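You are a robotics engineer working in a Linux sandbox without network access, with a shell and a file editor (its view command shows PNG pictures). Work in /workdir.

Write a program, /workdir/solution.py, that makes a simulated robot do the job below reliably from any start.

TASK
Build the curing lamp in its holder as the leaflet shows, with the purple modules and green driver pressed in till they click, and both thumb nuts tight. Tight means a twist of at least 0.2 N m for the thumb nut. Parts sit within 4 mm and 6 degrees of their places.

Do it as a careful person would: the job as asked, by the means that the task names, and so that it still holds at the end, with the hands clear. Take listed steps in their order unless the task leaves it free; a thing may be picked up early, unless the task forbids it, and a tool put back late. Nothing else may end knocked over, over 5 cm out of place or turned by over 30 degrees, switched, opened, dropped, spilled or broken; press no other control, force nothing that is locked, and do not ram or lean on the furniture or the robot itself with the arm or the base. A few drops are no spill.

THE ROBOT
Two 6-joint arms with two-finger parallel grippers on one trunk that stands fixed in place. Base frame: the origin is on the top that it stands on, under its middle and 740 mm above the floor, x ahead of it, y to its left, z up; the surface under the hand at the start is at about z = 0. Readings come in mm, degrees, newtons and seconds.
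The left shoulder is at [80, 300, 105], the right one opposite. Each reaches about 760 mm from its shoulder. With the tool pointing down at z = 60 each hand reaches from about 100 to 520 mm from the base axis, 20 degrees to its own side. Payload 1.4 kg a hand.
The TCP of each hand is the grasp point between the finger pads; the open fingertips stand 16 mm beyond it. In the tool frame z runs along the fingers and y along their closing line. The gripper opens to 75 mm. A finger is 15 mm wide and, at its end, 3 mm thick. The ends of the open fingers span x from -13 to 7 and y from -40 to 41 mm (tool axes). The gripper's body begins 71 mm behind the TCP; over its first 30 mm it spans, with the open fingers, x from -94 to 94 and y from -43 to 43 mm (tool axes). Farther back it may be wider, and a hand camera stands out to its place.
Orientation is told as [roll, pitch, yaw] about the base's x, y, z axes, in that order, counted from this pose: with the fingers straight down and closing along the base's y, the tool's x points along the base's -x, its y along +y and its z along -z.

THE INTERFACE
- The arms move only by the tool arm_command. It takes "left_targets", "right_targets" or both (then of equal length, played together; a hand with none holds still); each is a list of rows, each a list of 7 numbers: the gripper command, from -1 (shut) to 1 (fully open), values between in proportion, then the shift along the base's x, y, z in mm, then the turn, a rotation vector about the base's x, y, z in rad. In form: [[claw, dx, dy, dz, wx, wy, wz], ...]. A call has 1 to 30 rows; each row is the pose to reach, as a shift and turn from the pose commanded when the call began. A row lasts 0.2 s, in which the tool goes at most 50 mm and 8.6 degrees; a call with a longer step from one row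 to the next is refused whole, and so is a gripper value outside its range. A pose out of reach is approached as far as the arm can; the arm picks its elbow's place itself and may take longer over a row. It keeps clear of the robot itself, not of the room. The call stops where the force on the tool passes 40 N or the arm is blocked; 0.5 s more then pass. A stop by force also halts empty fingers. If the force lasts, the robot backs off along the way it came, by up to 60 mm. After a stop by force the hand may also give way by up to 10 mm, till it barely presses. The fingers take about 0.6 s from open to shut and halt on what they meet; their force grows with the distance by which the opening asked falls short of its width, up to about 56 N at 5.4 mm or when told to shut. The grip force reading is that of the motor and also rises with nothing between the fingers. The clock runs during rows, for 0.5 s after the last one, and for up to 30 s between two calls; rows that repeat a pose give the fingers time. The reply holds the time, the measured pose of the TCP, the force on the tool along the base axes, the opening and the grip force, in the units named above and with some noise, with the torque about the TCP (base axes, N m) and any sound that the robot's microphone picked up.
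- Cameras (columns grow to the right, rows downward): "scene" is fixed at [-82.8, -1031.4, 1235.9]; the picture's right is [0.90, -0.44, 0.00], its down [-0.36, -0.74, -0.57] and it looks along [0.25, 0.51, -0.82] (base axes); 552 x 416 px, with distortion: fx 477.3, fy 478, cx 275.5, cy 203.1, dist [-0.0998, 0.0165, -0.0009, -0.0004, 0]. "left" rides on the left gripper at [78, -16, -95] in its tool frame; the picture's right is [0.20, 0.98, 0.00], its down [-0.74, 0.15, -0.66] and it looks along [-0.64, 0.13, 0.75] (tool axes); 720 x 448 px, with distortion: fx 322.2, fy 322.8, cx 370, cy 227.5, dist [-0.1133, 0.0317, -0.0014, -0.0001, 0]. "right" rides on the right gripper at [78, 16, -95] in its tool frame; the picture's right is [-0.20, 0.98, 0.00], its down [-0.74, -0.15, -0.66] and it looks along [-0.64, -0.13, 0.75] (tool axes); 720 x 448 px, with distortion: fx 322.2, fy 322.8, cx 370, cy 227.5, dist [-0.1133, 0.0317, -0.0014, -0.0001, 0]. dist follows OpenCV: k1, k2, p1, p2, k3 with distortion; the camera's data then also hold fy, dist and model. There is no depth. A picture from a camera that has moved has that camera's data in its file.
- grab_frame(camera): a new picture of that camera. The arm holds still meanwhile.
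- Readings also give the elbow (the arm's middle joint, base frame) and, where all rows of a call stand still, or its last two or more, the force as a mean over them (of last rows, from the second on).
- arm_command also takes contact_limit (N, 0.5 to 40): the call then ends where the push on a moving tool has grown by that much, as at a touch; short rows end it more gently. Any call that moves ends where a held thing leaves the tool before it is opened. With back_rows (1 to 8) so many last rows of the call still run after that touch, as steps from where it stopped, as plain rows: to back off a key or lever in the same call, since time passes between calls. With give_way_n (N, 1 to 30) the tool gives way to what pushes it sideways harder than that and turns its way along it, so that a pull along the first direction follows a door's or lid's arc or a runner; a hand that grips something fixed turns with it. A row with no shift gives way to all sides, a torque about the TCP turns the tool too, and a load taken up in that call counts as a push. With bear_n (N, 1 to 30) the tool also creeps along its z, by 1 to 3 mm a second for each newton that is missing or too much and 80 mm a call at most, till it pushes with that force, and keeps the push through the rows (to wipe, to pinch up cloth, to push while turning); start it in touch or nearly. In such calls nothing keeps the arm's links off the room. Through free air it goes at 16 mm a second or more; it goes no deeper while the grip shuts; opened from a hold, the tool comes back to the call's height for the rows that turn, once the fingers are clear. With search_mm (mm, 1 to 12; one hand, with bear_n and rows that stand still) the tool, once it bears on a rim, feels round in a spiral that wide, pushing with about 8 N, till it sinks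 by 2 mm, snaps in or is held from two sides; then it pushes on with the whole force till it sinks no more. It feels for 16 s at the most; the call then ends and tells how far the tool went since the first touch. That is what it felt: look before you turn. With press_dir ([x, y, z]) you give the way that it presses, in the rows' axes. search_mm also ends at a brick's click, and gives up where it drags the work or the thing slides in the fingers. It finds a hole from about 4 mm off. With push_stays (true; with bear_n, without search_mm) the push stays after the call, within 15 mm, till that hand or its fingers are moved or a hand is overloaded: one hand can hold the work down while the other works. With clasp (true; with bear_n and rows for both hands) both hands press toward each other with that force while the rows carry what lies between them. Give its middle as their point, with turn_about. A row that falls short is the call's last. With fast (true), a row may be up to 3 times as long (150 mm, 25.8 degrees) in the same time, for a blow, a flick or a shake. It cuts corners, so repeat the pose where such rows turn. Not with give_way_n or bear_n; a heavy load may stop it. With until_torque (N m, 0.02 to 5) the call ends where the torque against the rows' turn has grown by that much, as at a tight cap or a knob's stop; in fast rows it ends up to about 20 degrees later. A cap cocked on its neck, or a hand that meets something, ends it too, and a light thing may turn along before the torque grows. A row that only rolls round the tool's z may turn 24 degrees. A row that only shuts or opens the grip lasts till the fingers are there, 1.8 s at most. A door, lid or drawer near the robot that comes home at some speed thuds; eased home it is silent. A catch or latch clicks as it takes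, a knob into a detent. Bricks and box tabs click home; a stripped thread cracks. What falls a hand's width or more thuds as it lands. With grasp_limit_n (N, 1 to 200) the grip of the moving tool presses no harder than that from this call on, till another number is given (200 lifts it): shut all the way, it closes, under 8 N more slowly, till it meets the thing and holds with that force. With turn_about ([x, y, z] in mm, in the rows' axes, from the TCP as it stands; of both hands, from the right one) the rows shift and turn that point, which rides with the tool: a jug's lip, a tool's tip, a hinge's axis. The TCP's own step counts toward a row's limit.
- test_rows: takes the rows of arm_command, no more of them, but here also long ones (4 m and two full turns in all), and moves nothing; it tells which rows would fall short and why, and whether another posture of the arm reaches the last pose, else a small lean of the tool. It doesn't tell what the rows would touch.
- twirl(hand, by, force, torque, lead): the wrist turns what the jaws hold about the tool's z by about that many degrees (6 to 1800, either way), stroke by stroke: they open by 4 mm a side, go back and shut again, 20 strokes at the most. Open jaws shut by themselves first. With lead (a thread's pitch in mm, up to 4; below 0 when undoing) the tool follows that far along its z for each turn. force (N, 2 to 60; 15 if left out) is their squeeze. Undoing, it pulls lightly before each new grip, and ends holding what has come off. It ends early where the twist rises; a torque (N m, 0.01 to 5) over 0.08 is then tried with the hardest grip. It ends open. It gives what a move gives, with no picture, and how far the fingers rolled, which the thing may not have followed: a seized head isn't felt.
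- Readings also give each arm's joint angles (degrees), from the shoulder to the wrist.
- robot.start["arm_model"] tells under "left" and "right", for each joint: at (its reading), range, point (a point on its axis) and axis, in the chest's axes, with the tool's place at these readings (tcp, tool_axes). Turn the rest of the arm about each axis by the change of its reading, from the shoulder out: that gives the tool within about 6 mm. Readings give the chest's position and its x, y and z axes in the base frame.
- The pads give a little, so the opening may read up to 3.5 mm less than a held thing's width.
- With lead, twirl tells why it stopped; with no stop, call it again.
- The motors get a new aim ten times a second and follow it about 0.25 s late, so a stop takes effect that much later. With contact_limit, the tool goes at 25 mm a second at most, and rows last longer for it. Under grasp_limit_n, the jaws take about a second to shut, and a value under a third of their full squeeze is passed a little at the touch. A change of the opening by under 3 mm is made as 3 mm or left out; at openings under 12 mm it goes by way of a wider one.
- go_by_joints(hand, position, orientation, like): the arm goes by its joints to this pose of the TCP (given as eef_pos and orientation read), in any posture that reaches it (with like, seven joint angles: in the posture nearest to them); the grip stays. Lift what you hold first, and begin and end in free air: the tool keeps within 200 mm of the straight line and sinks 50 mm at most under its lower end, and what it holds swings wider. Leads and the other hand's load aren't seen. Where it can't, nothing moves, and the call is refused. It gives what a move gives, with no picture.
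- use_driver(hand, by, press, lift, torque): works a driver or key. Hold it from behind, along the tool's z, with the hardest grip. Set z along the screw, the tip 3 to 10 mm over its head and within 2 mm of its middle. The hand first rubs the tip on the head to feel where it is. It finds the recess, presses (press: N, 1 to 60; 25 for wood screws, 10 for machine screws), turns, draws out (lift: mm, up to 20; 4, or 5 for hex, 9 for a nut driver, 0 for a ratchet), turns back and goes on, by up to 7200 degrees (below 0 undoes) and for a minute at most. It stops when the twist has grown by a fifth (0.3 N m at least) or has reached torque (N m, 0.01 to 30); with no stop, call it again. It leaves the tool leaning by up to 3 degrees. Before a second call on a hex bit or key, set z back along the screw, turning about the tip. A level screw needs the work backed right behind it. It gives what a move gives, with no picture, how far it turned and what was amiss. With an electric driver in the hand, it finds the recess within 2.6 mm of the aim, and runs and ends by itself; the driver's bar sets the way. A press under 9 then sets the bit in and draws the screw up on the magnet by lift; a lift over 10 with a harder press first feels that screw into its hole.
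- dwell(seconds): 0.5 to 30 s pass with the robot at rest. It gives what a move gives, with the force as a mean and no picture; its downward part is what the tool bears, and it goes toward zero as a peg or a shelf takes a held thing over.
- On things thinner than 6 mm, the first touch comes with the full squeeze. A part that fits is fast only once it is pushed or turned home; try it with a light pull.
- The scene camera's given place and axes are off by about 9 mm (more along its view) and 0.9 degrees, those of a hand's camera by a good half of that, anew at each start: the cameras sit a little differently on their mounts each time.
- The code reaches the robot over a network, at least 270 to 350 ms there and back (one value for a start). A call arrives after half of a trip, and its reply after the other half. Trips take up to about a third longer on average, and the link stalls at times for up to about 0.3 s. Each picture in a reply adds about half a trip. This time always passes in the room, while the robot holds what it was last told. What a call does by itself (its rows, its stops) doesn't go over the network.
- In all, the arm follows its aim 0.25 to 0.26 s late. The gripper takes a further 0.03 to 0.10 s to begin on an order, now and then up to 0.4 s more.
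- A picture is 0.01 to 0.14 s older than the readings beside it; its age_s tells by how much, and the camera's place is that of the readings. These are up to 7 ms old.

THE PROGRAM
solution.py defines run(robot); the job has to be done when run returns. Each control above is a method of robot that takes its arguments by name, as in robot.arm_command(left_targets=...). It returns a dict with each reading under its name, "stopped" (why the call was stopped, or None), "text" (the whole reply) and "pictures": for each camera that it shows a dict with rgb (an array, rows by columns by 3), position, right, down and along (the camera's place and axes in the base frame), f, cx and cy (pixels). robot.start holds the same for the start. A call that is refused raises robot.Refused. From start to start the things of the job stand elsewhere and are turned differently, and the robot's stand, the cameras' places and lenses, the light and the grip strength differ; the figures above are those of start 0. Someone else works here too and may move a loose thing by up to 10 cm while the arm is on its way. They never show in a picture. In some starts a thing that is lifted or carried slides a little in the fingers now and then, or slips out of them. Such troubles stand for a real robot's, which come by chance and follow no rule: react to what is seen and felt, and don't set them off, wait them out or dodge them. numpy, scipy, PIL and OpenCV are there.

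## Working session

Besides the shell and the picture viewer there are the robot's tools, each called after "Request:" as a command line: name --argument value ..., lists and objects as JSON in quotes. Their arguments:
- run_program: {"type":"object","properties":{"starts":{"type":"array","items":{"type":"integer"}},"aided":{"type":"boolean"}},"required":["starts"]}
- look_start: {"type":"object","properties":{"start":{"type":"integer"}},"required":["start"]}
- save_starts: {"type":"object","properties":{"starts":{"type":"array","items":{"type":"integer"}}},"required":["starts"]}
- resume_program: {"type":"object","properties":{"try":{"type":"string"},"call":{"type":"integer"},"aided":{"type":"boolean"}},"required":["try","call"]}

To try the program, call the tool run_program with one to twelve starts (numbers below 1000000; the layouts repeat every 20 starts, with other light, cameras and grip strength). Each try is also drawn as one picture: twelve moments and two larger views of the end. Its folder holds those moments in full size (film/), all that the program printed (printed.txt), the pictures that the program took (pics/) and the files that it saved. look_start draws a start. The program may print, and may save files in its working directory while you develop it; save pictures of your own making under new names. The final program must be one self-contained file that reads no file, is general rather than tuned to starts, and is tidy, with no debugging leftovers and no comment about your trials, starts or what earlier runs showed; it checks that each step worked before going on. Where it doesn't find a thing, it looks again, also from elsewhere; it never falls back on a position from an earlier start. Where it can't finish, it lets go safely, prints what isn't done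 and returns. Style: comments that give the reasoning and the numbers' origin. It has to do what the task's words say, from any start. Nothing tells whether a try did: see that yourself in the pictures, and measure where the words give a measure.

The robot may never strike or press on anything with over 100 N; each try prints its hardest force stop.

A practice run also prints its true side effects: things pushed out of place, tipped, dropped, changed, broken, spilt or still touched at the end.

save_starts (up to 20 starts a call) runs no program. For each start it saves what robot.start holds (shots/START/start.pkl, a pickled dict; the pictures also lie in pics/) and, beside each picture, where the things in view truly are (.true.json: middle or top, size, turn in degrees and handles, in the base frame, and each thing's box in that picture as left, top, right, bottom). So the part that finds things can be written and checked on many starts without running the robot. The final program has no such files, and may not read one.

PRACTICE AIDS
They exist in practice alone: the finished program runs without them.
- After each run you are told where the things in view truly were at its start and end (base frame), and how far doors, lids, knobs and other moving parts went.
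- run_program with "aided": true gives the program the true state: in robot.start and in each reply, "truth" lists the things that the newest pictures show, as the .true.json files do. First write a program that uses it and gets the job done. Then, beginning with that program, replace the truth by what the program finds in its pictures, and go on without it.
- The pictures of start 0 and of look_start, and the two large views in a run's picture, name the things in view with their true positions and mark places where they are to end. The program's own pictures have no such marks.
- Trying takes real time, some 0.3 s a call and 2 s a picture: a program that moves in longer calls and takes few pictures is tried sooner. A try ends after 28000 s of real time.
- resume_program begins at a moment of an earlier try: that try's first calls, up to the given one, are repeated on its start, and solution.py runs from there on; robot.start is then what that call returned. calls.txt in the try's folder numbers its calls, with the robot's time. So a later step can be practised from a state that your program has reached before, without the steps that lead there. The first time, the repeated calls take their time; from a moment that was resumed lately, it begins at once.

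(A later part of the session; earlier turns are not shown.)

View /workdir/v/scenes0.png

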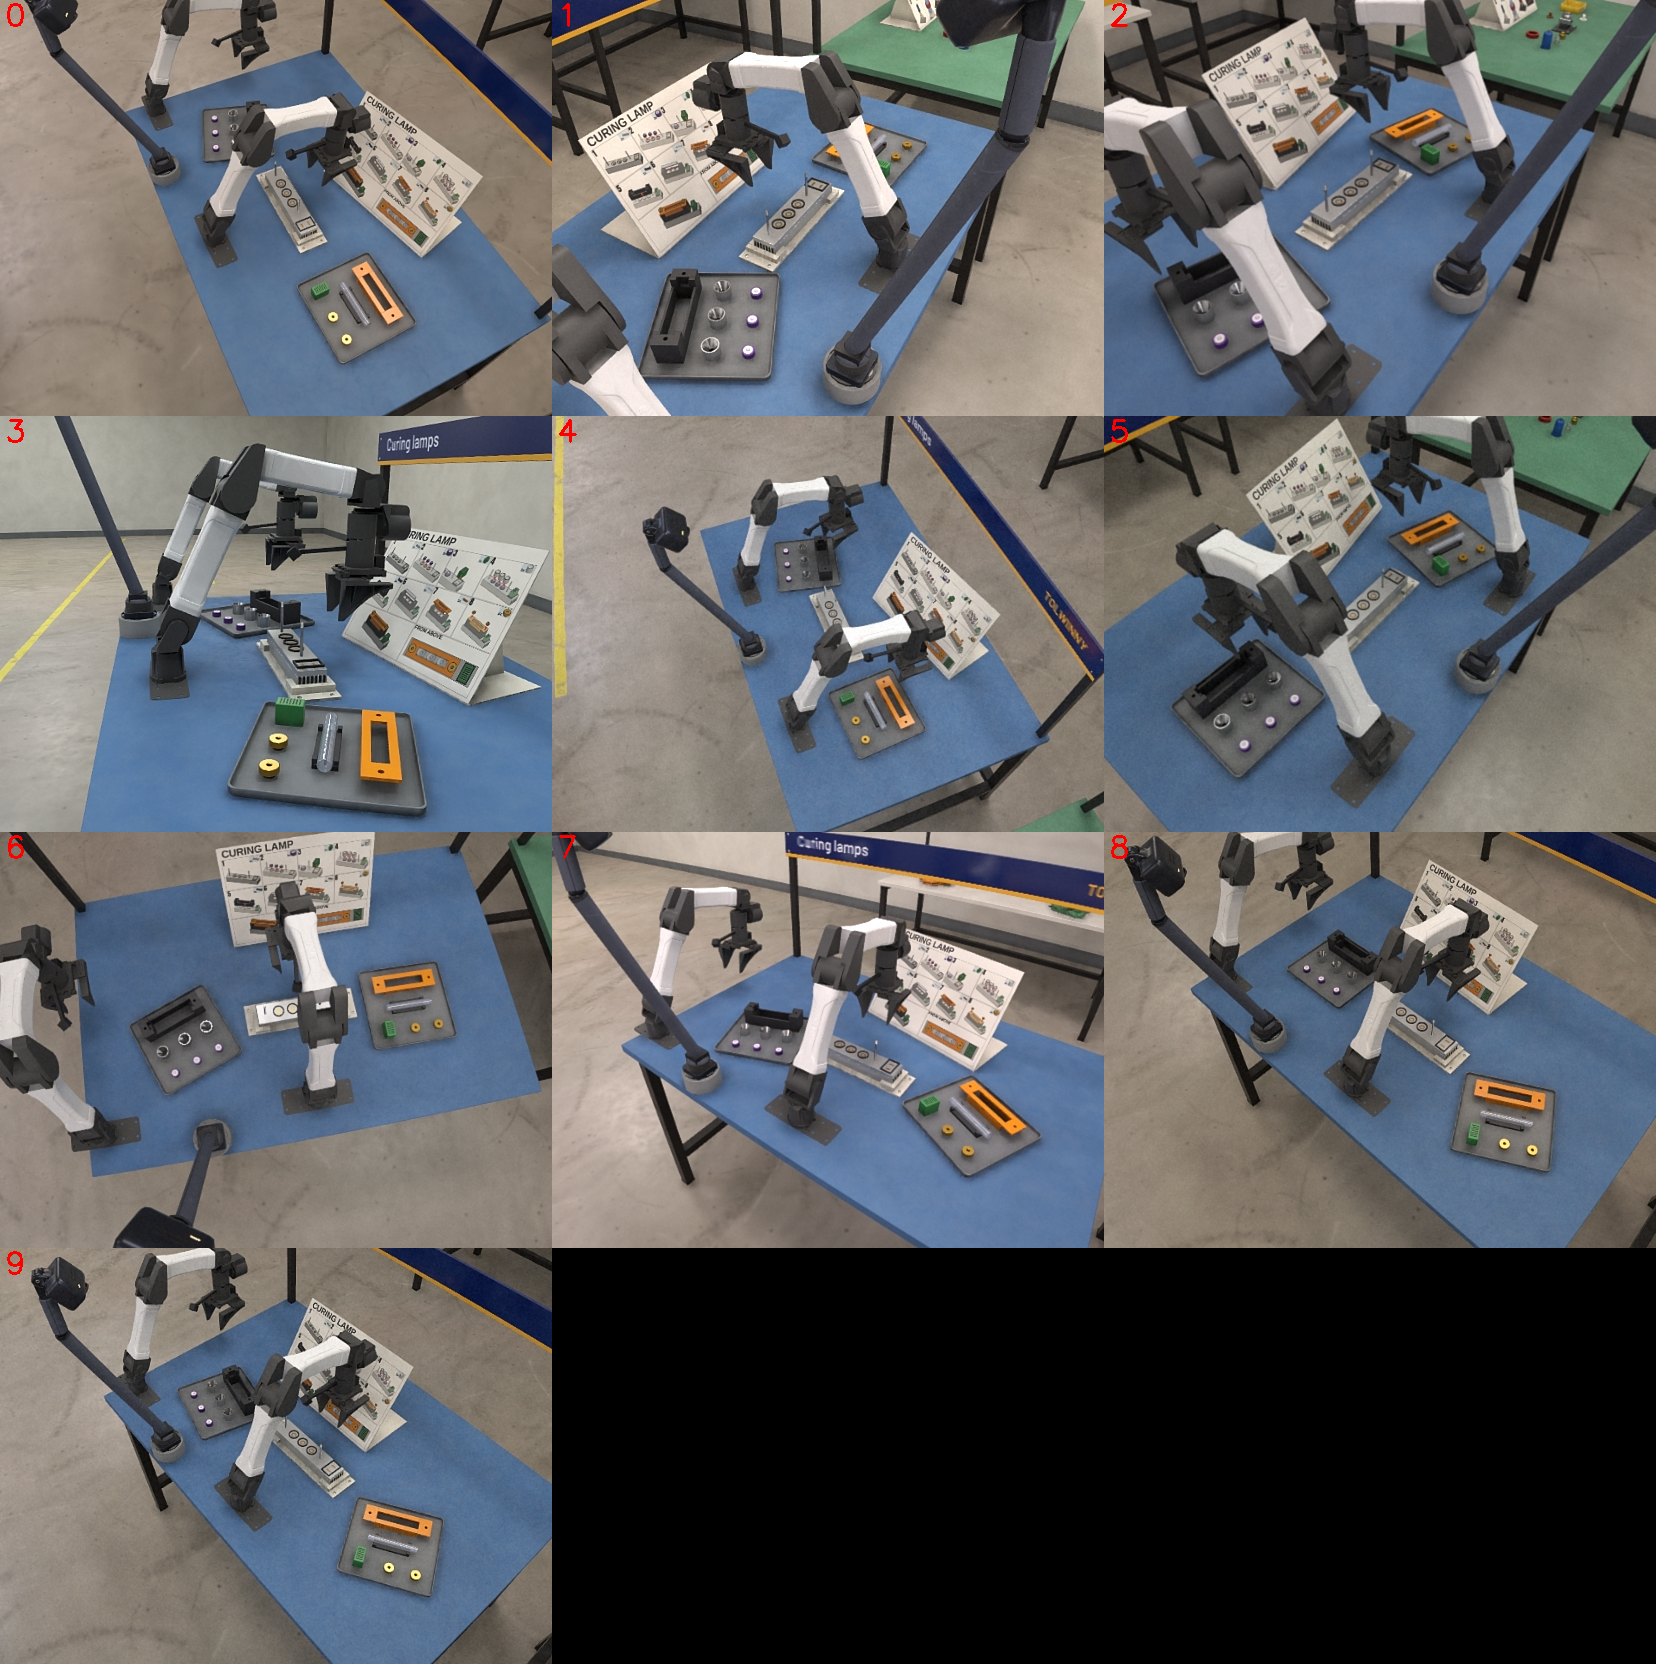

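View /workdir/v/scenes1.png

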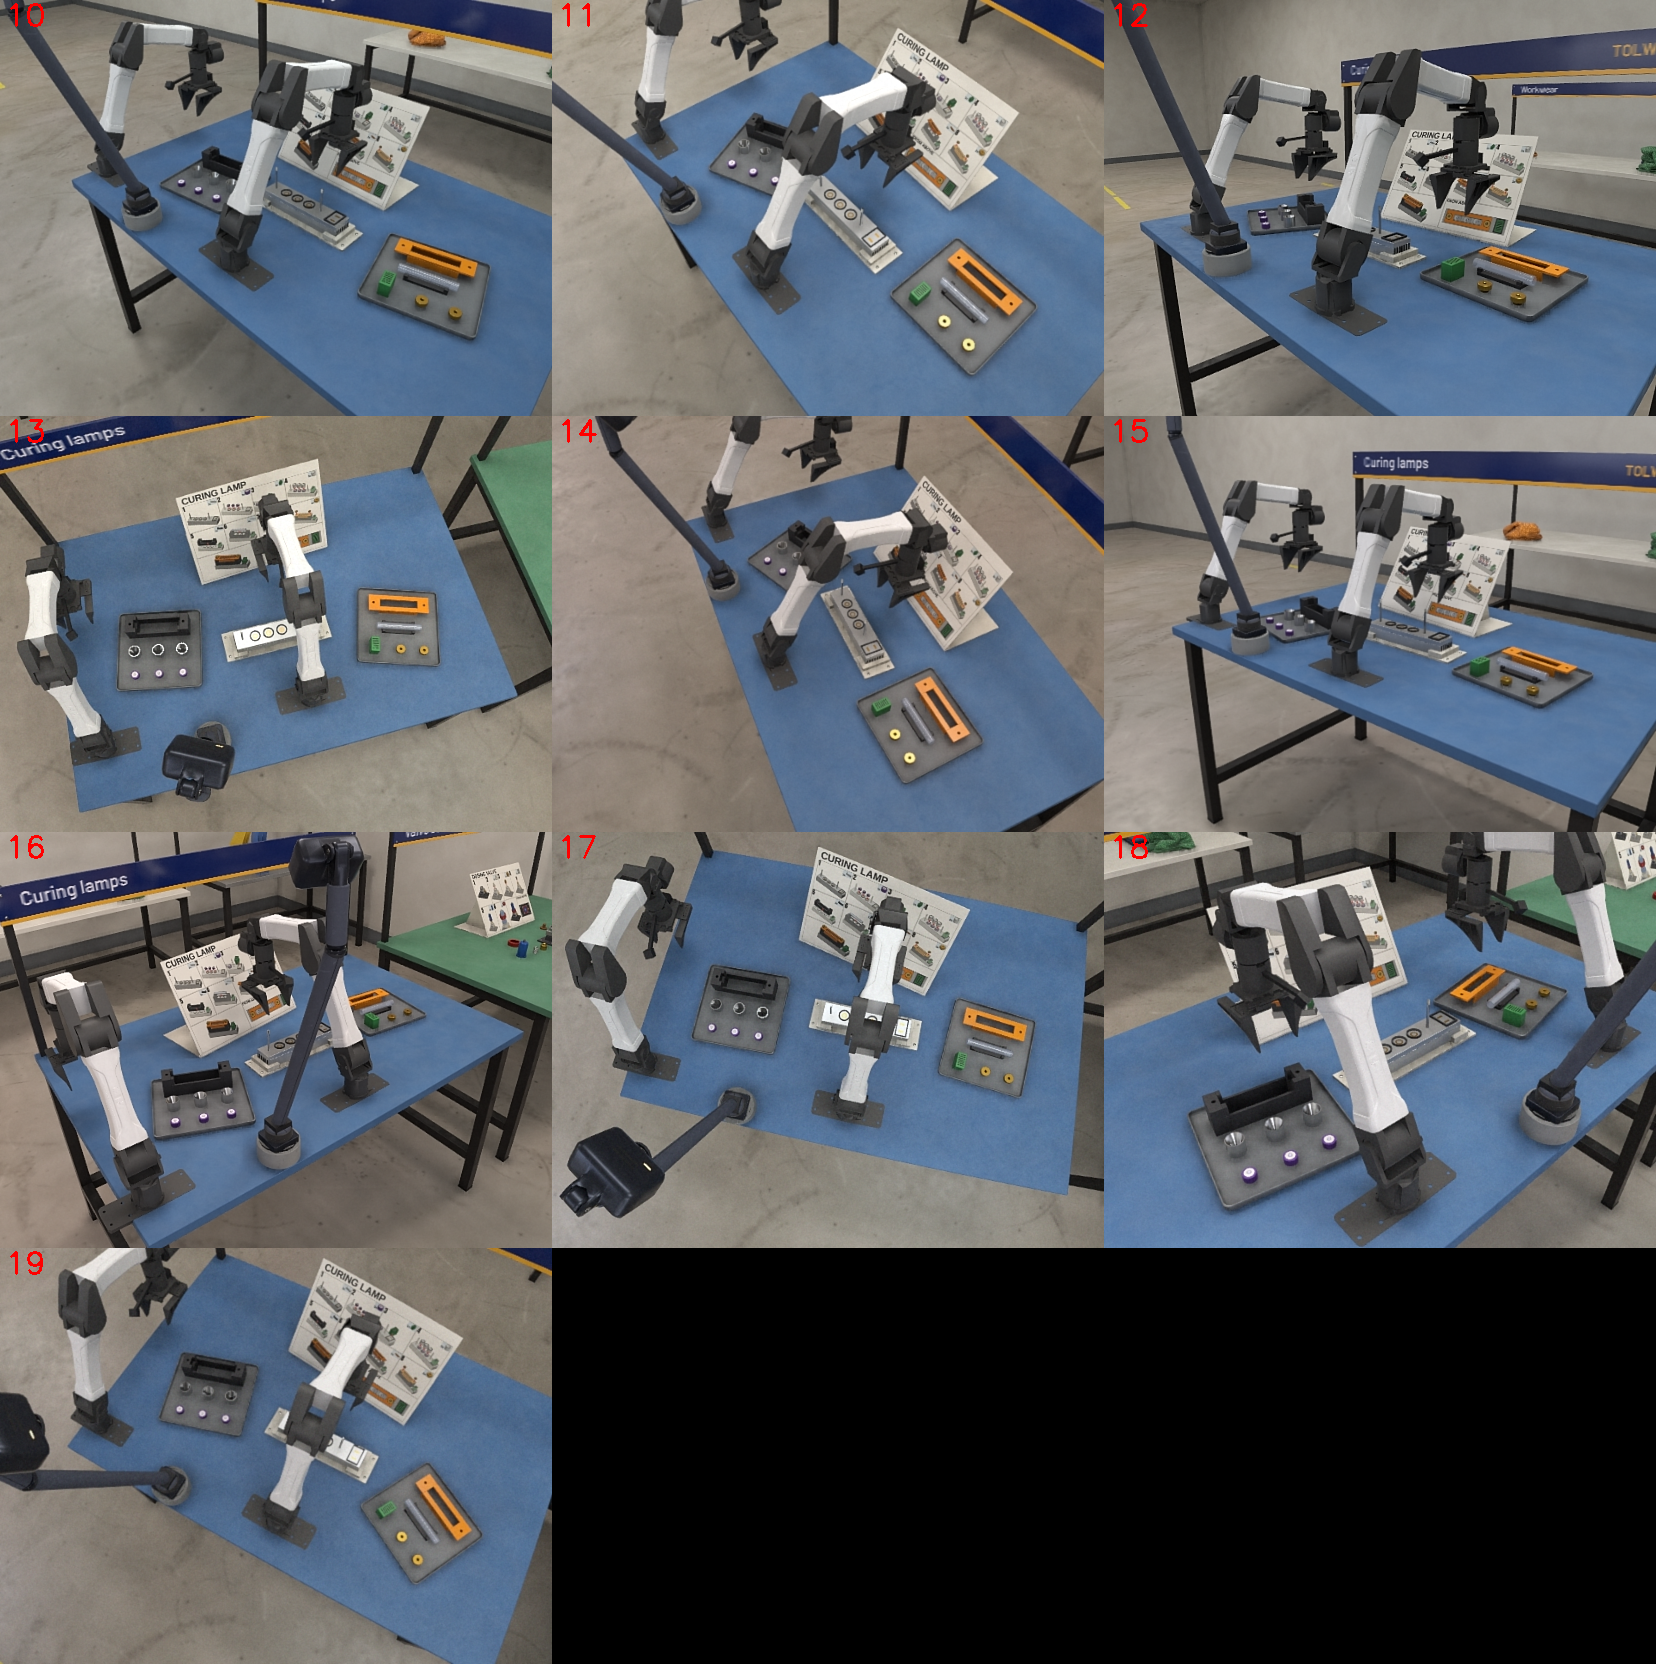

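```bash
cd /workdir; python3 -c "
import json,numpy as np
for s in range(20):
    T={}
    for c in ('scene','left','right'):
        for x in json.load(open(f'shots/{s}/pics/000_{c}.true.json'))['things']:
            T[(x['name'],tuple(x['centre']))]=x
    def g(n): return [(x['centre'][:2],x['yaw']) for k,x in T.items() if k[0]==n]
    print(s,'base',g('finned lamp base'),'leaf',g('leaflet'),'hous',g('lamp housing'),'hood',g('glare hood'),'trays',g('kitting tray'), len(g('light module')),len(g('reflector')), set(k[0] for k in T)-{'reflector','lamp housing','rod lens','glare hood','light module','thumb nut','driver block','finned lamp base','leaflet','kitting tray','lens cradle'})
"
```

```text
0 base [([310.0, -300.0], -90.0)] leaf [([618.0, -400.0], -76.0)] hous [([345.0, 42.0], -109.0)] hood [([393.0, -669.0], -89.0)] trays [([282.0, 63.0], -109.0)] 3 3 set()
1 base [([310.0, -300.0], -90.0)] leaf [([604.0, -257.0], -89.0)] hous [([343.0, 61.0], -60.0)] hood [([350.0, -652.0], -93.0)] trays [([286.0, 28.0], -60.0)] 3 3 set()
2 base [([310.0, -100.0], -90.0)] leaf [([629.0, -209.0], -79.0)] hous [([382.0, 225.0], -106.0)] hood [([376.0, -443.0], -104.0)] trays [([319.0, 244.0], -106.0), ([312.0, -427.0], -104.0)] 2 2 set()
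3 base [([310.0, -300.0], -90.0)] leaf [([615.0, -311.0], -79.0)] hous [([358.0, 82.0], -71.0)] hood [([337.0, -653.0], -113.0)] trays [([296.0, 61.0], -71.0)] 3 3 set()
4 base [] leaf [([629.0, -113.0], -75.0)] hous [([371.0, 294.0], -103.0)] hood [([379.0, -356.0], -87.0)] trays [([306.0, 309.0], -103.0), ([313.0, -360.0], -87.0)] 3 3 set()
5 base [] leaf [([600.0, -140.0], -78.0)] hous [([420.0, 368.0], -93.0)] hood [([354.0, -347.0], -108.0)] trays [([354.0, 371.0], -93.0), ([291.0, -326.0], -108.0)] 3 3 set()
6 base [([310.0, -300.0], -90.0)] leaf [([642.0, -352.0], -90.0)] hous [([351.0, 65.0], -69.0)] hood [([342.0, -615.0], -91.0)] trays [([290.0, 41.0], -69.0)] 3 3 set()
7 base [([310.0, -300.0], -90.0)] leaf [([620.0, -396.0], -103.0)] hous [([321.0, 33.0], -69.0)] hood [([350.0, -670.0], -117.0)] trays [([260.0, 9.0], -69.0)] 3 3 set()
8 base [([310.0, -300.0], -90.0)] leaf [([621.0, -207.0], -94.0)] hous [([399.0, 58.0], -90.0)] hood [([311.0, -623.0], -61.0)] trays [([333.0, 58.0], -90.0), ([253.0, -655.0], -61.0)] 3 3 set()
9 base [([310.0, -300.0], -90.0)] leaf [([550.0, -192.0], -90.0)] hous [([308.0, 36.0], -103.0)] hood [([340.0, -637.0], -58.0)] trays [([243.0, 51.0], -103.0), ([284.0, -672.0], -58.0)] 3 3 set()
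10 base [([310.0, -300.0], -90.0)] leaf [([586.0, -238.0], -93.0)] hous [([321.0, 14.0], -81.0)] hood [([377.0, -646.0], -76.0)] trays [([256.0, 4.0], -81.0), ([312.0, -661.0], -76.0)] 3 3 set()
11 base [([310.0, -300.0], -90.0)] leaf [([646.0, -242.0], -93.0)] hous [([339.0, 39.0], -65.0)] hood [([439.0, -640.0], -89.0)] trays [([279.0, 11.0], -65.0), ([373.0, -641.0], -89.0)] 3 2 set()
12 base [([310.0, -100.0], -90.0)] leaf [] hous [([362.0, 213.0], -114.0)] hood [([436.0, -452.0], -92.0)] trays [([302.0, 240.0], -114.0), ([370.0, -449.0], -92.0)] 3 3 set()
13 base [([260.0, -250.0], -90.0)] leaf [([591.0, -268.0], -85.0)] hous [([366.0, 86.0], -101.0)] hood [([259.0, -635.0], -108.0)] trays [([301.0, 98.0], -101.0)] 3 3 set()
14 base [([310.0, -300.0], -90.0)] leaf [([596.0, -251.0], -87.0)] hous [([317.0, 43.0], -65.0)] hood [([403.0, -626.0], -86.0)] trays [([257.0, 16.0], -65.0), ([337.0, -631.0], -86.0)] 2 2 set()
15 base [([310.0, -300.0], -90.0)] leaf [([601.0, -212.0], -98.0)] hous [([291.0, 37.0], -104.0)] hood [([383.0, -647.0], -97.0)] trays [([227.0, 53.0], -104.0)] 3 3 set()
16 base [([310.0, -300.0], -90.0)] leaf [([586.0, -245.0], -81.0)] hous [([333.0, 25.0], -113.0)] hood [([403.0, -671.0], -97.0)] trays [([272.0, 51.0], -113.0)] 3 3 set()
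17 base [([310.0, -300.0], -90.0)] leaf [([575.0, -274.0], -103.0)] hous [([345.0, 69.0], -88.0)] hood [([385.0, -669.0], -95.0)] trays [([279.0, 67.0], -88.0)] 3 3 set()
18 base [([310.0, 50.0], -90.0)] leaf [] hous [([361.0, 366.0], -100.0)] hood [([387.0, -255.0], -79.0)] trays [([323.0, -267.0], -79.0), ([296.0, 377.0], -100.0)] 3 3 set()
19 base [([310.0, -300.0], -90.0)] leaf [([604.0, -292.0], -98.0)] hous [([361.0, 84.0], -74.0)] hood [([299.0, -671.0], -120.0)] trays [([297.0, 65.0], -74.0)] 3 3 set()
```

```bash
cd /workdir; cat > solution.py <<'EOF'
import numpy as np, pickle, cv2
from scipy.spatial.transform import Rotation as Rot

def run(robot):
    st = {'r': robot.start}
    log = []
    def pose(h):
        r = st['r']
        return np.array(r[h+'_eef_pos']), Rot.from_euler('xyz', r[h+'_orientation'], degrees=True)
    def go(h, p, rpy, grip=1.0):
        p0, R0 = pose(h)
        d = np.array(p) - p0
        w = (Rot.from_euler('xyz', rpy, degrees=True) * R0.inv()).as_rotvec()
        n = int(max(np.linalg.norm(d)/35, np.degrees(np.linalg.norm(w))/7)) + 1
        rows = [[grip, *(d*(i+1)/n), *(w*(i+1)/n)] for i in range(n)]
        rows += [rows[-1]]*2
        r = robot.arm_command(**{h+'_targets': [[float(x) for x in q] for q in rows]})
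        st['r'] = r
        print('GO', h, p, rpy, '\n', r['text'], list(r.keys()), list(r.get('pictures', {}).keys()))
    def look(h):
        r = robot.grab_frame(camera=h)
        print('LOOK', r['text'][:300], list(r.keys()))
        log.append(r)
    go('right', [380,-300,260], [0,0,0])
    look('right')
    go('right', [420,-330,280], [0,-20,10])
    look('right')
    go('right', [470,-250,260], [0,-20,14])
    look('right')
    go('right', [490,-360,260], [0,-20,14])
    look('right')
    go('right', [520,-470,260], [0,-20,14])
    look('right')
    go('right', [470,-420,190], [0,-20,14])
    look('right')
    go('right', [440,-300,190], [0,-20,14])
    look('right')
    go('right', [300,-300,200], [0,0,0])
    look('right')
    go('right', [270,-300,140], [0,0,0])
    look('right')
    go('right', [300,-300,200], [0,30,0])
    look('right')
    go('right', [260,0,200], [0,0,0])
    look('right')
    go('right', [260,40,110], [0,0,0])
    look('right')
    go('right', [260,0,200], [0,0,0])
    go('right', [280,-300,220], [0,0,0])
    go('right', [280,-650,200], [0,0,0])
    look('right')
    go('right', [280,-660,100], [0,0,0])
    look('right')
    pickle.dump(log, open('log.pkl','wb'))
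EOF
```

```text
(no output)
```

Request:
run_program --starts '[0]' --aided true

```text
start 0: the program ran to its end; ended at 34 s after 30 calls; force stops 0; side effects: none; picture: runs/003_start0/film.png
truly, at the start (base frame, mm): reflector middle [297.0, 132.0, 18.0], turned -109.0 degrees; reflector middle [275.0, 66.0, 18.0], turned -109.0 degrees; reflector middle [252.0, -1.0, 18.0], turned -109.0 degrees; lamp housing middle [345.0, 42.0, 32.0], turned -109.0 degrees; rod lens middle [322.0, -670.0, 22.0], turned 1.0 degrees; glare hood middle [393.0, -669.0, 16.0], turned -89.0 degrees; light module middle [234.0, 154.0, 11.0], turned -109.0 degrees; light module middle [211.0, 87.0, 11.0], turned -109.0 degrees; light module middle [189.0, 21.0, 11.0], turned -109.0 degrees; thumb nut middle [252.0, -677.0, 12.0], turned -89.0 degrees; thumb nut middle [254.0, -747.0, 12.0], turned -89.0 degrees; driver block middle [255.0, -597.0, 22.0], turned -89.0 degrees; finned lamp base middle [310.0, -300.0, 60.0], turned -90.0 degrees; leaflet middle [618.0, -400.0, 133.0], turned -76.0 degrees; kitting tray middle [282.0, 63.0, 7.0], turned -109.0 degrees; lens cradle middle [322.0, -670.0, 12.0], turned -89.0 degrees
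truly, at the end (base frame, mm): reflector middle [297.0, 132.0, 18.0], turned -109.0 degrees; reflector middle [275.0, 66.0, 18.0], turned -109.0 degrees; reflector middle [252.0, -1.0, 18.0], turned -109.0 degrees; lamp housing middle [345.0, 42.0, 32.0], turned -109.0 degrees; rod lens middle [322.0, -670.0, 22.0], turned 1.0 degrees; glare hood middle [393.0, -669.0, 16.0], turned -89.0 degrees; light module middle [234.0, 154.0, 11.0], turned -109.0 degrees; light module middle [211.0, 87.0, 11.0], turned -109.0 degrees; light module middle [189.0, 21.0, 11.0], turned -109.0 degrees; thumb nut middle [252.0, -677.0, 12.0], turned -89.0 degrees; thumb nut middle [254.0, -747.0, 12.0], turned -89.0 degrees; driver block middle [255.0, -597.0, 22.0], turned -89.0 degrees; lens cradle middle [322.0, -670.0, 12.0], turned -89.0 degrees; kitting tray middle [327.0, -670.0, 7.0], turned -89.0 degrees; kitting tray middle [282.0, 63.0, 7.0], turned -109.0 degrees; finned lamp base middle [310.0, -300.0, 60.0], turned -90.0 degrees
on: [0.5, -0.8, -0.3]
right_contact_force: [3.2, 1.1, 3.3]
right_moment: [-0.03, -0.01, -0.02]
right_grip_width: 75.0
right_grip_force: 0.0
right_joint angles: [11.6, -1.5, 0.0, 92.8, 87.8, 89.7, 11.8]
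right_elbow: [73.3, -297.0, 369.0]
right hand out of reach, approached as far as the arm can: row 4 (row 4: joint 4 at its end (1 is at the shoulder); short by 23.0 mm and 0.0 degrees)
right joints allow a turn about the tool's z of: [60.0, -90.0]
chest position: [0.1, 0.0, 105.0]
chest axes: [[1.0, 0.0, 0.0], [0.0, 1.0, 0.0], [0.0, 0.0, 1.0]] ['stopped', 'text', 'clock', 'left_eef_pos', 'left_orientation', 'left_contact_force', 'left_moment', 'left_grip_width', 'left_grip_force', 'left_joint angles', 'left_elbow', 'right_eef_pos', 'right_orientation', 'right_contact_force', 'right_moment', 'right_grip_width', 'right_grip_force', 'right_joint angles', 'right_elbow', 'right hand out of reach, approached as far as the arm can', "right joints allow a turn about the tool's z of", 'chest position', 'chest axes', 'truth', 'pictures'] []
LOOK taken ['stopped', 'text', 'taken', 'truth', 'pictures']
GO right [280, -660, 100] [0, 0, 0] 
 clock: 33.7
left_eef_pos: [396.5, 295.7, 115.0]
left_orientation: [-0.4, 1.0, 0.1]
left_contact_force: [0.2, 0.8, 0.1]
left_mean force: [-0.05, 0.02, -0.23]
left_moment: [-0.02, 0.0, -0.01]
left_grip_width: 75.0
left_grip_force: 0.0
left_joint angles: [0.5, 25.3, 0.0, 76.1, 79.6, 89.6, 0.6]
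left_elbow: [193.0, 299.0, 344.1]
right_eef_pos: [277.0, -658.5, 102.8]
right_orientation: [-0.3, -0.4, 0.0]
right_contact_force: [-1.9, 3.0, -0.5]
right_mean force: [-2.58, 4.16, -1.81]
right_moment: [-0.07, -0.03, 0.03]
right_grip_width: 75.0
right_grip_force: 0.0
right_joint angles: [-54.0, 40.6, 0.0, 54.4, 84.4, 89.9, -54.0]
right_elbow: [172.8, -455.0, 304.9]
right joints allow a turn about the tool's z of: [30.0, -60.0]
chest position: [0.1, 0.0, 105.0]
chest axes: [[1.0, 0.0, 0.0], [0.0, 1.0, 0.0], [0.0, 0.0, 1.0]] ['stopped', 'text', 'clock', 'left_eef_pos', 'left_orientation', 'left_contact_force', 'left_mean force', 'left_moment', 'left_grip_width', 'left_grip_force', 'left_joint angles', 'left_elbow', 'right_eef_pos', 'right_orientation', 'right_contact_force', 'right_mean force', 'right_moment', 'right_grip_width', 'right_grip_force', 'right_joint angles', 'right_elbow', "right joints allow a turn about the tool's z of", 'chest position', 'chest axes', 'truth', 'pictures'] []
LOOK taken ['stopped', 'text', 'taken', 'truth', 'pictures']
```

```bash
cd /workdir; ls -R runs/003_start0 | head -60; cat runs/003_start0/calls.txt; grep -E "^GO|right_eef|right_orient|right_joint|right_mean|reach|allow" runs/003_start0/printed.txt
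```

```text
runs/003_start0:
calls.txt
film
film.png
log.pkl
pics
printed.txt
solution.py

runs/003_start0/film:
00_0s.png
01_6s.png
02_6s.png
03_12s.png
04_12s.png
05_19s.png
06_19s.png
07_24s.png
08_24s.png
09_29s.png
10_29s.png
11_34s.png

runs/003_start0/pics:
000_left.json
000_left.png
000_right.json
000_right.png
000_scene.json
000_scene.png
002_right.json
002_right.png
004_right.json
004_right.png
006_right.json
006_right.png
009_right.json
009_right.png
011_right.json
011_right.png
013_right.json
013_right.png
016_right.json
016_right.png
018_right.json
018_right.png
020_right.json
020_right.png
023_right.json
023_right.png
025_right.json
025_right.png
028_right.json
028_right.png
033_right.json
033_right.png
035_right.json
035_right.png
1 1.1 s arm_command
2 1.5 s grab_frame
3 2.7 s arm_command
4 3.0 s grab_frame
5 4.2 s arm_command
6 4.6 s grab_frame
7 5.8 s arm_command
8 6.1 s grab_frame
9 7.4 s arm_command
10 7.7 s grab_frame
11 9.9 s arm_command
12 10.3 s grab_frame
13 12.5 s arm_command
14 12.8 s grab_frame
15 14.6 s arm_command
16 15.0 s grab_frame
17 17.0 s arm_command
18 17.3 s grab_frame
19 18.8 s arm_command
20 19.1 s grab_frame
21 20.8 s arm_command
22 21.1 s grab_frame
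23 24.1 s arm_command
24 24.5 s grab_frame
25 25.9 s arm_command
26 27.7 s arm_command
27 29.4 s arm_command
28 29.7 s grab_frame
29 33.7 s arm_command
30 34.1 s grab_frame
GO right [380, -300, 260] [0, 0, 0] 
right_eef_pos: [393.8, -297.1, 145.2]
right_orientation: [0.1, 1.7, -0.3]
right_joint angles: [0.3, 26.0, 0.0, 68.1, 87.5, 89.8, 0.6]
right hand out of reach, approached as far as the arm can: row 2 (row 2: joint 4 at its end (1 is at the shoulder); short by 27.0 mm and 0.0 degrees)
right joints allow a turn about the tool's z of: [120.0, -120.0]
chest axes: [[1.0, 0.0, 0.0], [0.0, 1.0, 0.0], [0.0, 0.0, 1.0]] ['stopped', 'text', 'clock', 'left_eef_pos', 'left_orientation', 'left_contact_force', 'left_moment', 'left_grip_width', 'left_grip_force', 'left_joint angles', 'left_elbow', 'right_eef_pos', 'right_orientation', 'right_contact_force', 'right_moment', 'right_grip_width', 'right_grip_force', 'right_joint angles', 'right_elbow', 'right hand out of reach, approached as far as the arm can', "right joints allow a turn about the tool's z of", 'chest position', 'chest axes', 'truth', 'pictures'] []
GO right [420, -330, 280] [0, -20, 10] 
right_eef_pos: [393.7, -299.1, 154.1]
right_orientation: [0.2, -0.1, 0.4]
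right_joint angles: [0.1, 24.6, 0.0, 67.8, 87.4, 89.8, -0.3]
right hand out of reach, approached as far as the arm can: row 1 (row 1: joint 4 at its end (1 is at the shoulder); short by 20.0 mm and 3.0 degrees)
right joints allow a turn about the tool's z of: [120.0, -120.0]
chest axes: [[1.0, 0.0, 0.0], [0.0, 1.0, 0.0], [0.0, 0.0, 1.0]] ['stopped', 'text', 'clock', 'left_eef_pos', 'left_orientation', 'left_contact_force', 'left_moment', 'left_grip_width', 'left_grip_force', 'left_joint angles', 'left_elbow', 'right_eef_pos', 'right_orientation', 'right_contact_force', 'right_moment', 'right_grip_width', 'right_grip_force', 'right_joint angles', 'right_elbow', 'right hand out of reach, approached as far as the arm can', "right joints allow a turn about the tool's z of", 'chest position', 'chest axes', 'truth', 'pictures'] []
GO right [470, -250, 260] [0, -20, 14] 
right_eef_pos: [399.8, -297.7, 162.0]
right_orientation: [0.3, -2.1, 1.3]
right_joint angles: [0.3, 24.6, 0.0, 65.7, 87.6, 89.6, -0.9]
right hand out of reach, approached as far as the arm can: row 1 (row 1: joint 4 at its end (1 is at the shoulder); short by 25.0 mm and 4.0 degrees)
right joints allow a turn about the tool's z of: [120.0, -120.0]
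chest axes: [[1.0, 0.0, 0.0], [0.0, 1.0, 0.0], [0.0, 0.0, 1.0]] ['stopped', 'text', 'clock', 'left_eef_pos', 'left_orientation', 'left_contact_force', 'left_moment', 'left_grip_width', 'left_grip_force', 'left_joint angles', 'left_elbow', 'right_eef_pos', 'right_orientation', 'right_contact_force', 'right_moment', 'right_grip_width', 'right_grip_force', 'right_joint angles', 'right_elbow', 'right hand out of reach, approached as far as the arm can', "right joints allow a turn about the tool's z of", 'chest position', 'chest axes', 'truth', 'pictures'] []
GO right [490, -360, 260] [0, -20, 14] 
right_eef_pos: [404.6, -299.8, 168.5]
right_orientation: [0.3, -3.7, 2.5]
right_joint angles: [0.1, 24.6, 0.0, 64.0, 87.7, 89.5, -2.4]
right hand out of reach, approached as far as the arm can: row 1 (row 1: joint 4 at its end (1 is at the shoulder); short by 21.0 mm and 3.0 degrees)
right joints allow a turn about the tool's z of: [120.0, -120.0]
chest axes: [[1.0, 0.0, 0.0], [0.0, 1.0, 0.0], [0.0, 0.0, 1.0]] ['stopped', 'text', 'clock', 'left_eef_pos', 'left_orientation', 'left_contact_force', 'left_moment', 'left_grip_width', 'left_grip_force', 'left_joint angles', 'left_elbow', 'right_eef_pos', 'right_orientation', 'right_contact_force', 'right_moment', 'right_grip_width', 'right_grip_force', 'right_joint angles', 'right_elbow', 'right hand out of reach, approached as far as the arm can', "right joints allow a turn about the tool's z of", 'chest position', 'chest axes', 'truth', 'pictures'] []
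GO right [520, -470, 260] [0, -20, 14] 
right_eef_pos: [409.1, -307.3, 172.6]
right_orientation: [0.4, -5.1, 2.9]
right_joint angles: [-1.1, 24.6, 0.0, 62.9, 87.5, 89.3, -3.9]
right hand out of reach, approached as far as the arm can: row 1 (row 1: joint 4 at its end (1 is at the shoulder); short by 23.0 mm and 2.0 degrees)
right joints allow a turn about the tool's z of: [120.0, -120.0]
chest axes: [[1.0, 0.0, 0.0], [0.0, 1.0, 0.0], [0.0, 0.0, 1.0]] ['stopped', 'text', 'clock', 'left_eef_pos', 'left_orientation', 'left_contact_force', 'left_moment', 'left_grip_width', 'left_grip_force', 'left_joint angles', 'left_elbow', 'right_eef_pos', 'right_orientation', 'right_contact_force', 'right_moment', 'right_grip_width', 'right_grip_force', 'right_joint angles', 'right_elbow', 'right hand out of reach, approached as far as the arm can', "right joints allow a turn about the tool's z of", 'chest position', 'chest axes', 'truth', 'pictures'] []
GO right [470, -420, 190] [0, -20, 14] 
right_eef_pos: [467.2, -421.5, 192.5]
right_orientation: [-0.4, -20.1, 14.2]
right_mean force: [-3.03, 1.1, -1.63]
right_joint angles: [-17.6, 31.8, 0.0, 47.4, 83.3, 79.9, -30.2]
right joints allow a turn about the tool's z of: [150.0, -90.0]
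chest axes: [[1.0, 0.0, 0.0], [0.0, 1.0, 0.0], [0.0, 0.0, 1.0]] ['stopped', 'text', 'clock', 'left_eef_pos', 'left_orientation', 'left_contact_force', 'left_mean force', 'left_moment', 'left_grip_width', 'left_grip_force', 'left_joint angles', 'left_elbow', 'right_eef_pos', 'right_orientation', 'right_contact_force', 'right_mean force', 'right_moment', 'right_grip_width', 'right_grip_force', 'right_joint angles', 'right_elbow', "right joints allow a turn about the tool's z of", 'chest position', 'chest axes', 'truth', 'pictures'] []
GO right [440, -300, 190] [0, -20, 14] 
right_eef_pos: [443.0, -300.1, 184.9]
right_orientation: [0.7, -19.7, 14.2]
right_mean force: [5.12, -0.21, 2.68]
right_joint angles: [-0.9, 18.4, 0.0, 69.1, 73.6, 84.3, -14.2]
right joints allow a turn about the tool's z of: [140.0, -100.0]
chest axes: [[1.0, 0.0, 0.0], [0.0, 1.0, 0.0], [0.0, 0.0, 1.0]] ['stopped', 'text', 'clock', 'left_eef_pos', 'left_orientation', 'left_contact_force', 'left_mean force', 'left_moment', 'left_grip_width', 'left_grip_force', 'left_joint angles', 'left_elbow', 'right_eef_pos', 'right_orientation', 'right_contact_force', 'right_mean force', 'right_moment', 'right_grip_width', 'right_grip_force', 'right_joint angles', 'right_elbow', "right joints allow a turn about the tool's z of", 'chest position', 'chest axes', 'truth', 'pictures'] []
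GO right [300, -300, 200] [0, 0, 0] 
right_eef_pos: [336.9, -300.0, 195.8]
right_orientation: [0.7, -5.3, 3.3]
right_joint angles: [-0.1, 8.0, 0.0, 79.0, 87.7, 89.0, -3.4]
right hand out of reach, approached as far as the arm can: row 4 (row 4: joint 4 at its end (1 is at the shoulder); short by 6.0 mm and 1.0 degrees)
right joints allow a turn about the tool's z of: [130.0, -120.0]
chest axes: [[1.0, 0.0, 0.0], [0.0, 1.0, 0.0], [0.0, 0.0, 1.0]] ['stopped', 'text', 'clock', 'left_eef_pos', 'left_orientation', 'left_contact_force', 'left_moment', 'left_grip_width', 'left_grip_force', 'left_joint angles', 'left_elbow', 'right_eef_pos', 'right_orientation', 'right_contact_force', 'right_moment', 'right_grip_width', 'right_grip_force', 'right_joint angles', 'right_elbow', 'right hand out of reach, approached as far as the arm can', "right joints allow a turn about the tool's z of", 'chest position', 'chest axes', 'truth', 'pictures'] []
GO right [270, -300, 140] [0, 0, 0] 
right_eef_pos: [267.8, -298.6, 143.5]
right_orientation: [-0.1, 0.2, 0.0]
right_mean force: [2.84, -0.51, 1.59]
right_joint angles: [0.3, -4.2, 0.0, 104.5, 79.9, 90.1, 0.3]
right joints allow a turn about the tool's z of: [120.0, -130.0]
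chest axes: [[1.0, 0.0, 0.0], [0.0, 1.0, 0.0], [0.0, 0.0, 1.0]] ['stopped', 'text', 'clock', 'left_eef_pos', 'left_orientation', 'left_contact_force', 'left_mean force', 'left_moment', 'left_grip_width', 'left_grip_force', 'left_joint angles', 'left_elbow', 'right_eef_pos', 'right_orientation', 'right_contact_force', 'right_mean force', 'right_moment', 'right_grip_width', 'right_grip_force', 'right_joint angles', 'right_elbow', "right joints allow a turn about the tool's z of", 'chest position', 'chest axes', 'truth', 'pictures'] []
GO right [300, -300, 200] [0, 30, 0] 
right_eef_pos: [273.1, -299.5, 154.8]
right_orientation: [-0.2, 6.8, -0.2]
right_joint angles: [0.2, 3.0, 0.0, 96.4, 87.4, 90.1, 0.4]
right hand out of reach, approached as far as the arm can: row 2 (row 2: joint 4 at its end (1 is at the shoulder); short by 11.0 mm and 5.0 degrees)
right joints allow a turn about the tool's z of: [60.0, -60.0]
chest axes: [[1.0, 0.0, 0.0], [0.0, 1.0, 0.0], [0.0, 0.0, 1.0]] ['stopped', 'text', 'clock', 'left_eef_pos', 'left_orientation', 'left_contact_force', 'left_moment', 'left_grip_width', 'left_grip_force', 'left_joint angles', 'left_elbow', 'right_eef_pos', 'right_orientation', 'right_contact_force', 'right_moment', 'right_grip_width', 'right_grip_force', 'right_joint angles', 'right_elbow', 'right hand out of reach, approached as far as the arm can', "right joints allow a turn about the tool's z of", 'chest position', 'chest axes', 'truth', 'pictures'] []
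GO right [260, 0, 200] [0, 0, 0] 
right_eef_pos: [270.5, -234.1, 159.9]
right_orientation: [-0.3, 5.3, 0.0]
right_joint angles: [13.9, 3.0, 0.0, 94.7, 87.5, 89.0, 13.8]
right hand out of reach, approached as far as the arm can: row 3 (row 3: joint 4 at its end (1 is at the shoulder); short by 34.0 mm and 0.0 degrees)
right joints allow a turn about the tool's z of: [50.0, -80.0]
chest axes: [[1.0, 0.0, 0.0], [0.0, 1.0, 0.0], [0.0, 0.0, 1.0]] ['stopped', 'text', 'clock', 'left_eef_pos', 'left_orientation', 'left_contact_force', 'left_moment', 'left_grip_width', 'left_grip_force', 'left_joint angles', 'left_elbow', 'right_eef_pos', 'right_orientation', 'right_contact_force', 'right_moment', 'right_grip_width', 'right_grip_force', 'right_joint angles', 'right_elbow', 'right hand out of reach, approached as far as the arm can', "right joints allow a turn about the tool's z of", 'chest position', 'chest axes', 'truth', 'pictures'] []
GO right [260, 40, 110] [0, 0, 0] 
right_eef_pos: [264.3, 39.8, 116.1]
right_orientation: [0.6, -0.4, -0.1]
right_mean force: [-1.63, -3.14, -1.34]
right_joint angles: [53.8, 34.0, 0.0, 62.3, 83.0, 90.0, 53.9]
right joints allow a turn about the tool's z of: [60.0, -180.0]
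chest axes: [[1.0, 0.0, 0.0], [0.0, 1.0, 0.0], [0.0, 0.0, 1.0]] ['stopped', 'text', 'clock', 'left_eef_pos', 'left_orientation', 'left_contact_force', 'left_mean force', 'left_moment', 'left_grip_width', 'left_grip_force', 'left_joint angles', 'left_elbow', 'right_eef_pos', 'right_orientation', 'right_contact_force', 'right_mean force', 'right_moment', 'right_grip_width', 'right_grip_force', 'right_joint angles', 'right_elbow', "right joints allow a turn about the tool's z of", 'chest position', 'chest axes', 'truth', 'pictures'] []
GO right [260, 0, 200] [0, 0, 0] 
right_eef_pos: [258.2, 25.8, 132.9]
right_orientation: [-0.9, 0.7, -0.1]
right_joint angles: [53.4, 32.7, 0.0, 60.8, 87.7, 90.0, 53.4]
right hand out of reach, approached as far as the arm can: row 2 (row 2: joint 4 at its end (1 is at the shoulder); short by 32.0 mm and 1.0 degrees)
right joints allow a turn about the tool's z of: [60.0, 0.0]
chest axes: [[1.0, 0.0, 0.0], [0.0, 1.0, 0.0], [0.0, 0.0, 1.0]] ['stopped', 'text', 'clock', 'left_eef_pos', 'left_orientation', 'left_contact_force', 'left_moment', 'left_grip_width', 'left_grip_force', 'left_joint angles', 'left_elbow', 'right_eef_pos', 'right_orientation', 'right_contact_force', 'right_moment', 'right_grip_width', 'right_grip_force', 'right_joint angles', 'right_elbow', 'right hand out of reach, approached as far as the arm can', "right joints allow a turn about the tool's z of", 'chest position', 'chest axes', 'truth', 'pictures'] []
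GO right [280, -300, 220] [0, 0, 0] 
right_eef_pos: [272.8, -127.5, 179.7]
right_orientation: [0.6, -0.8, -0.3]
right_joint angles: [33.8, 8.4, 0.0, 82.9, 87.6, 90.0, 34.1]
right hand out of reach, approached as far as the arm can: row 5 (row 5: joint 4 at its end (1 is at the shoulder); short by 9.0 mm and 0.0 degrees)
right joints allow a turn about the tool's z of: [80.0, -160.0]
chest axes: [[1.0, 0.0, 0.0], [0.0, 1.0, 0.0], [0.0, 0.0, 1.0]] ['stopped', 'text', 'clock', 'left_eef_pos', 'left_orientation', 'left_contact_force', 'left_moment', 'left_grip_width', 'left_grip_force', 'left_joint angles', 'left_elbow', 'right_eef_pos', 'right_orientation', 'right_contact_force', 'right_moment', 'right_grip_width', 'right_grip_force', 'right_joint angles', 'right_elbow', 'right hand out of reach, approached as far as the arm can', "right joints allow a turn about the tool's z of", 'chest position', 'chest axes', 'truth', 'pictures'] []
GO right [280, -650, 200] [0, 0, 0] 
right_eef_pos: [273.8, -246.4, 182.5]
right_orientation: [0.5, -0.8, -0.3]
right_joint angles: [11.6, -1.5, 0.0, 92.8, 87.8, 89.7, 11.8]
right hand out of reach, approached as far as the arm can: row 4 (row 4: joint 4 at its end (1 is at the shoulder); short by 23.0 mm and 0.0 degrees)
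right joints allow a turn about the tool's z of: [60.0, -90.0]
chest axes: [[1.0, 0.0, 0.0], [0.0, 1.0, 0.0], [0.0, 0.0, 1.0]] ['stopped', 'text', 'clock', 'left_eef_pos', 'left_orientation', 'left_contact_force', 'left_moment', 'left_grip_width', 'left_grip_force', 'left_joint angles', 'left_elbow', 'right_eef_pos', 'right_orientation', 'right_contact_force', 'right_moment', 'right_grip_width', 'right_grip_force', 'right_joint angles', 'right_elbow', 'right hand out of reach, approached as far as the arm can', "right joints allow a turn about the tool's z of", 'chest position', 'chest axes', 'truth', 'pictures'] []
GO right [280, -660, 100] [0, 0, 0] 
right_eef_pos: [277.0, -658.5, 102.8]
right_orientation: [-0.3, -0.4, 0.0]
right_mean force: [-2.58, 4.16, -1.81]
right_joint angles: [-54.0, 40.6, 0.0, 54.4, 84.4, 89.9, -54.0]
right joints allow a turn about the tool's z of: [30.0, -60.0]
chest axes: [[1.0, 0.0, 0.0], [0.0, 1.0, 0.0], [0.0, 0.0, 1.0]] ['stopped', 'text', 'clock', 'left_eef_pos', 'left_orientation', 'left_contact_force', 'left_mean force', 'left_moment', 'left_grip_width', 'left_grip_force', 'left_joint angles', 'left_elbow', 'right_eef_pos', 'right_orientation', 'right_contact_force', 'right_mean force', 'right_moment', 'right_grip_width', 'right_grip_force', 'right_joint angles', 'right_elbow', "right joints allow a turn about the tool's z of", 'chest position', 'chest axes', 'truth', 'pictures'] []
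```

```bash
cd /workdir; cat > mont.py <<'EOF'
import sys,cv2,numpy as np,os
def mont(files,out,cols=2,scale=1.0,labels=None):
    ims=[]
    for i,f in enumerate(files):
        im=cv2.imread(f) if isinstance(f,str) else f.copy()
        if scale!=1: im=cv2.resize(im,None,fx=scale,fy=scale,interpolation=cv2.INTER_CUBIC if scale>1 else cv2.INTER_AREA)
        lab=labels[i] if labels else (os.path.basename(f) if isinstance(f,str) else str(i))
        cv2.putText(im,lab,(5,18),0,0.55,(0,0,255),2)
        ims.append(im)
    h=max(i.shape[0] for i in ims); w=max(i.shape[1] for i in ims)
    ims=[cv2.copyMakeBorder(i,0,h-i.shape[0],0,w-i.shape[1],cv2.BORDER_CONSTANT) for i in ims]
    while len(ims)%cols: ims.append(np.zeros_like(ims[0]))
    cv2.imwrite(out,np.vstack([np.hstack(ims[i:i+cols]) for i in range(0,len(ims),cols)]))
if __name__=='__main__':
    mont(sys.argv[4:],sys.argv[1],int(sys.argv[2]),float(sys.argv[3]))
EOF
cd runs/003_start0/pics; python3 /workdir/mont.py /workdir/v/a.png 2 1 013_right.png 016_right.png 018_right.png 020_right.png 025_right.png 028_right.png 033_right.png 035_right.png
```

```text
(no output)
```

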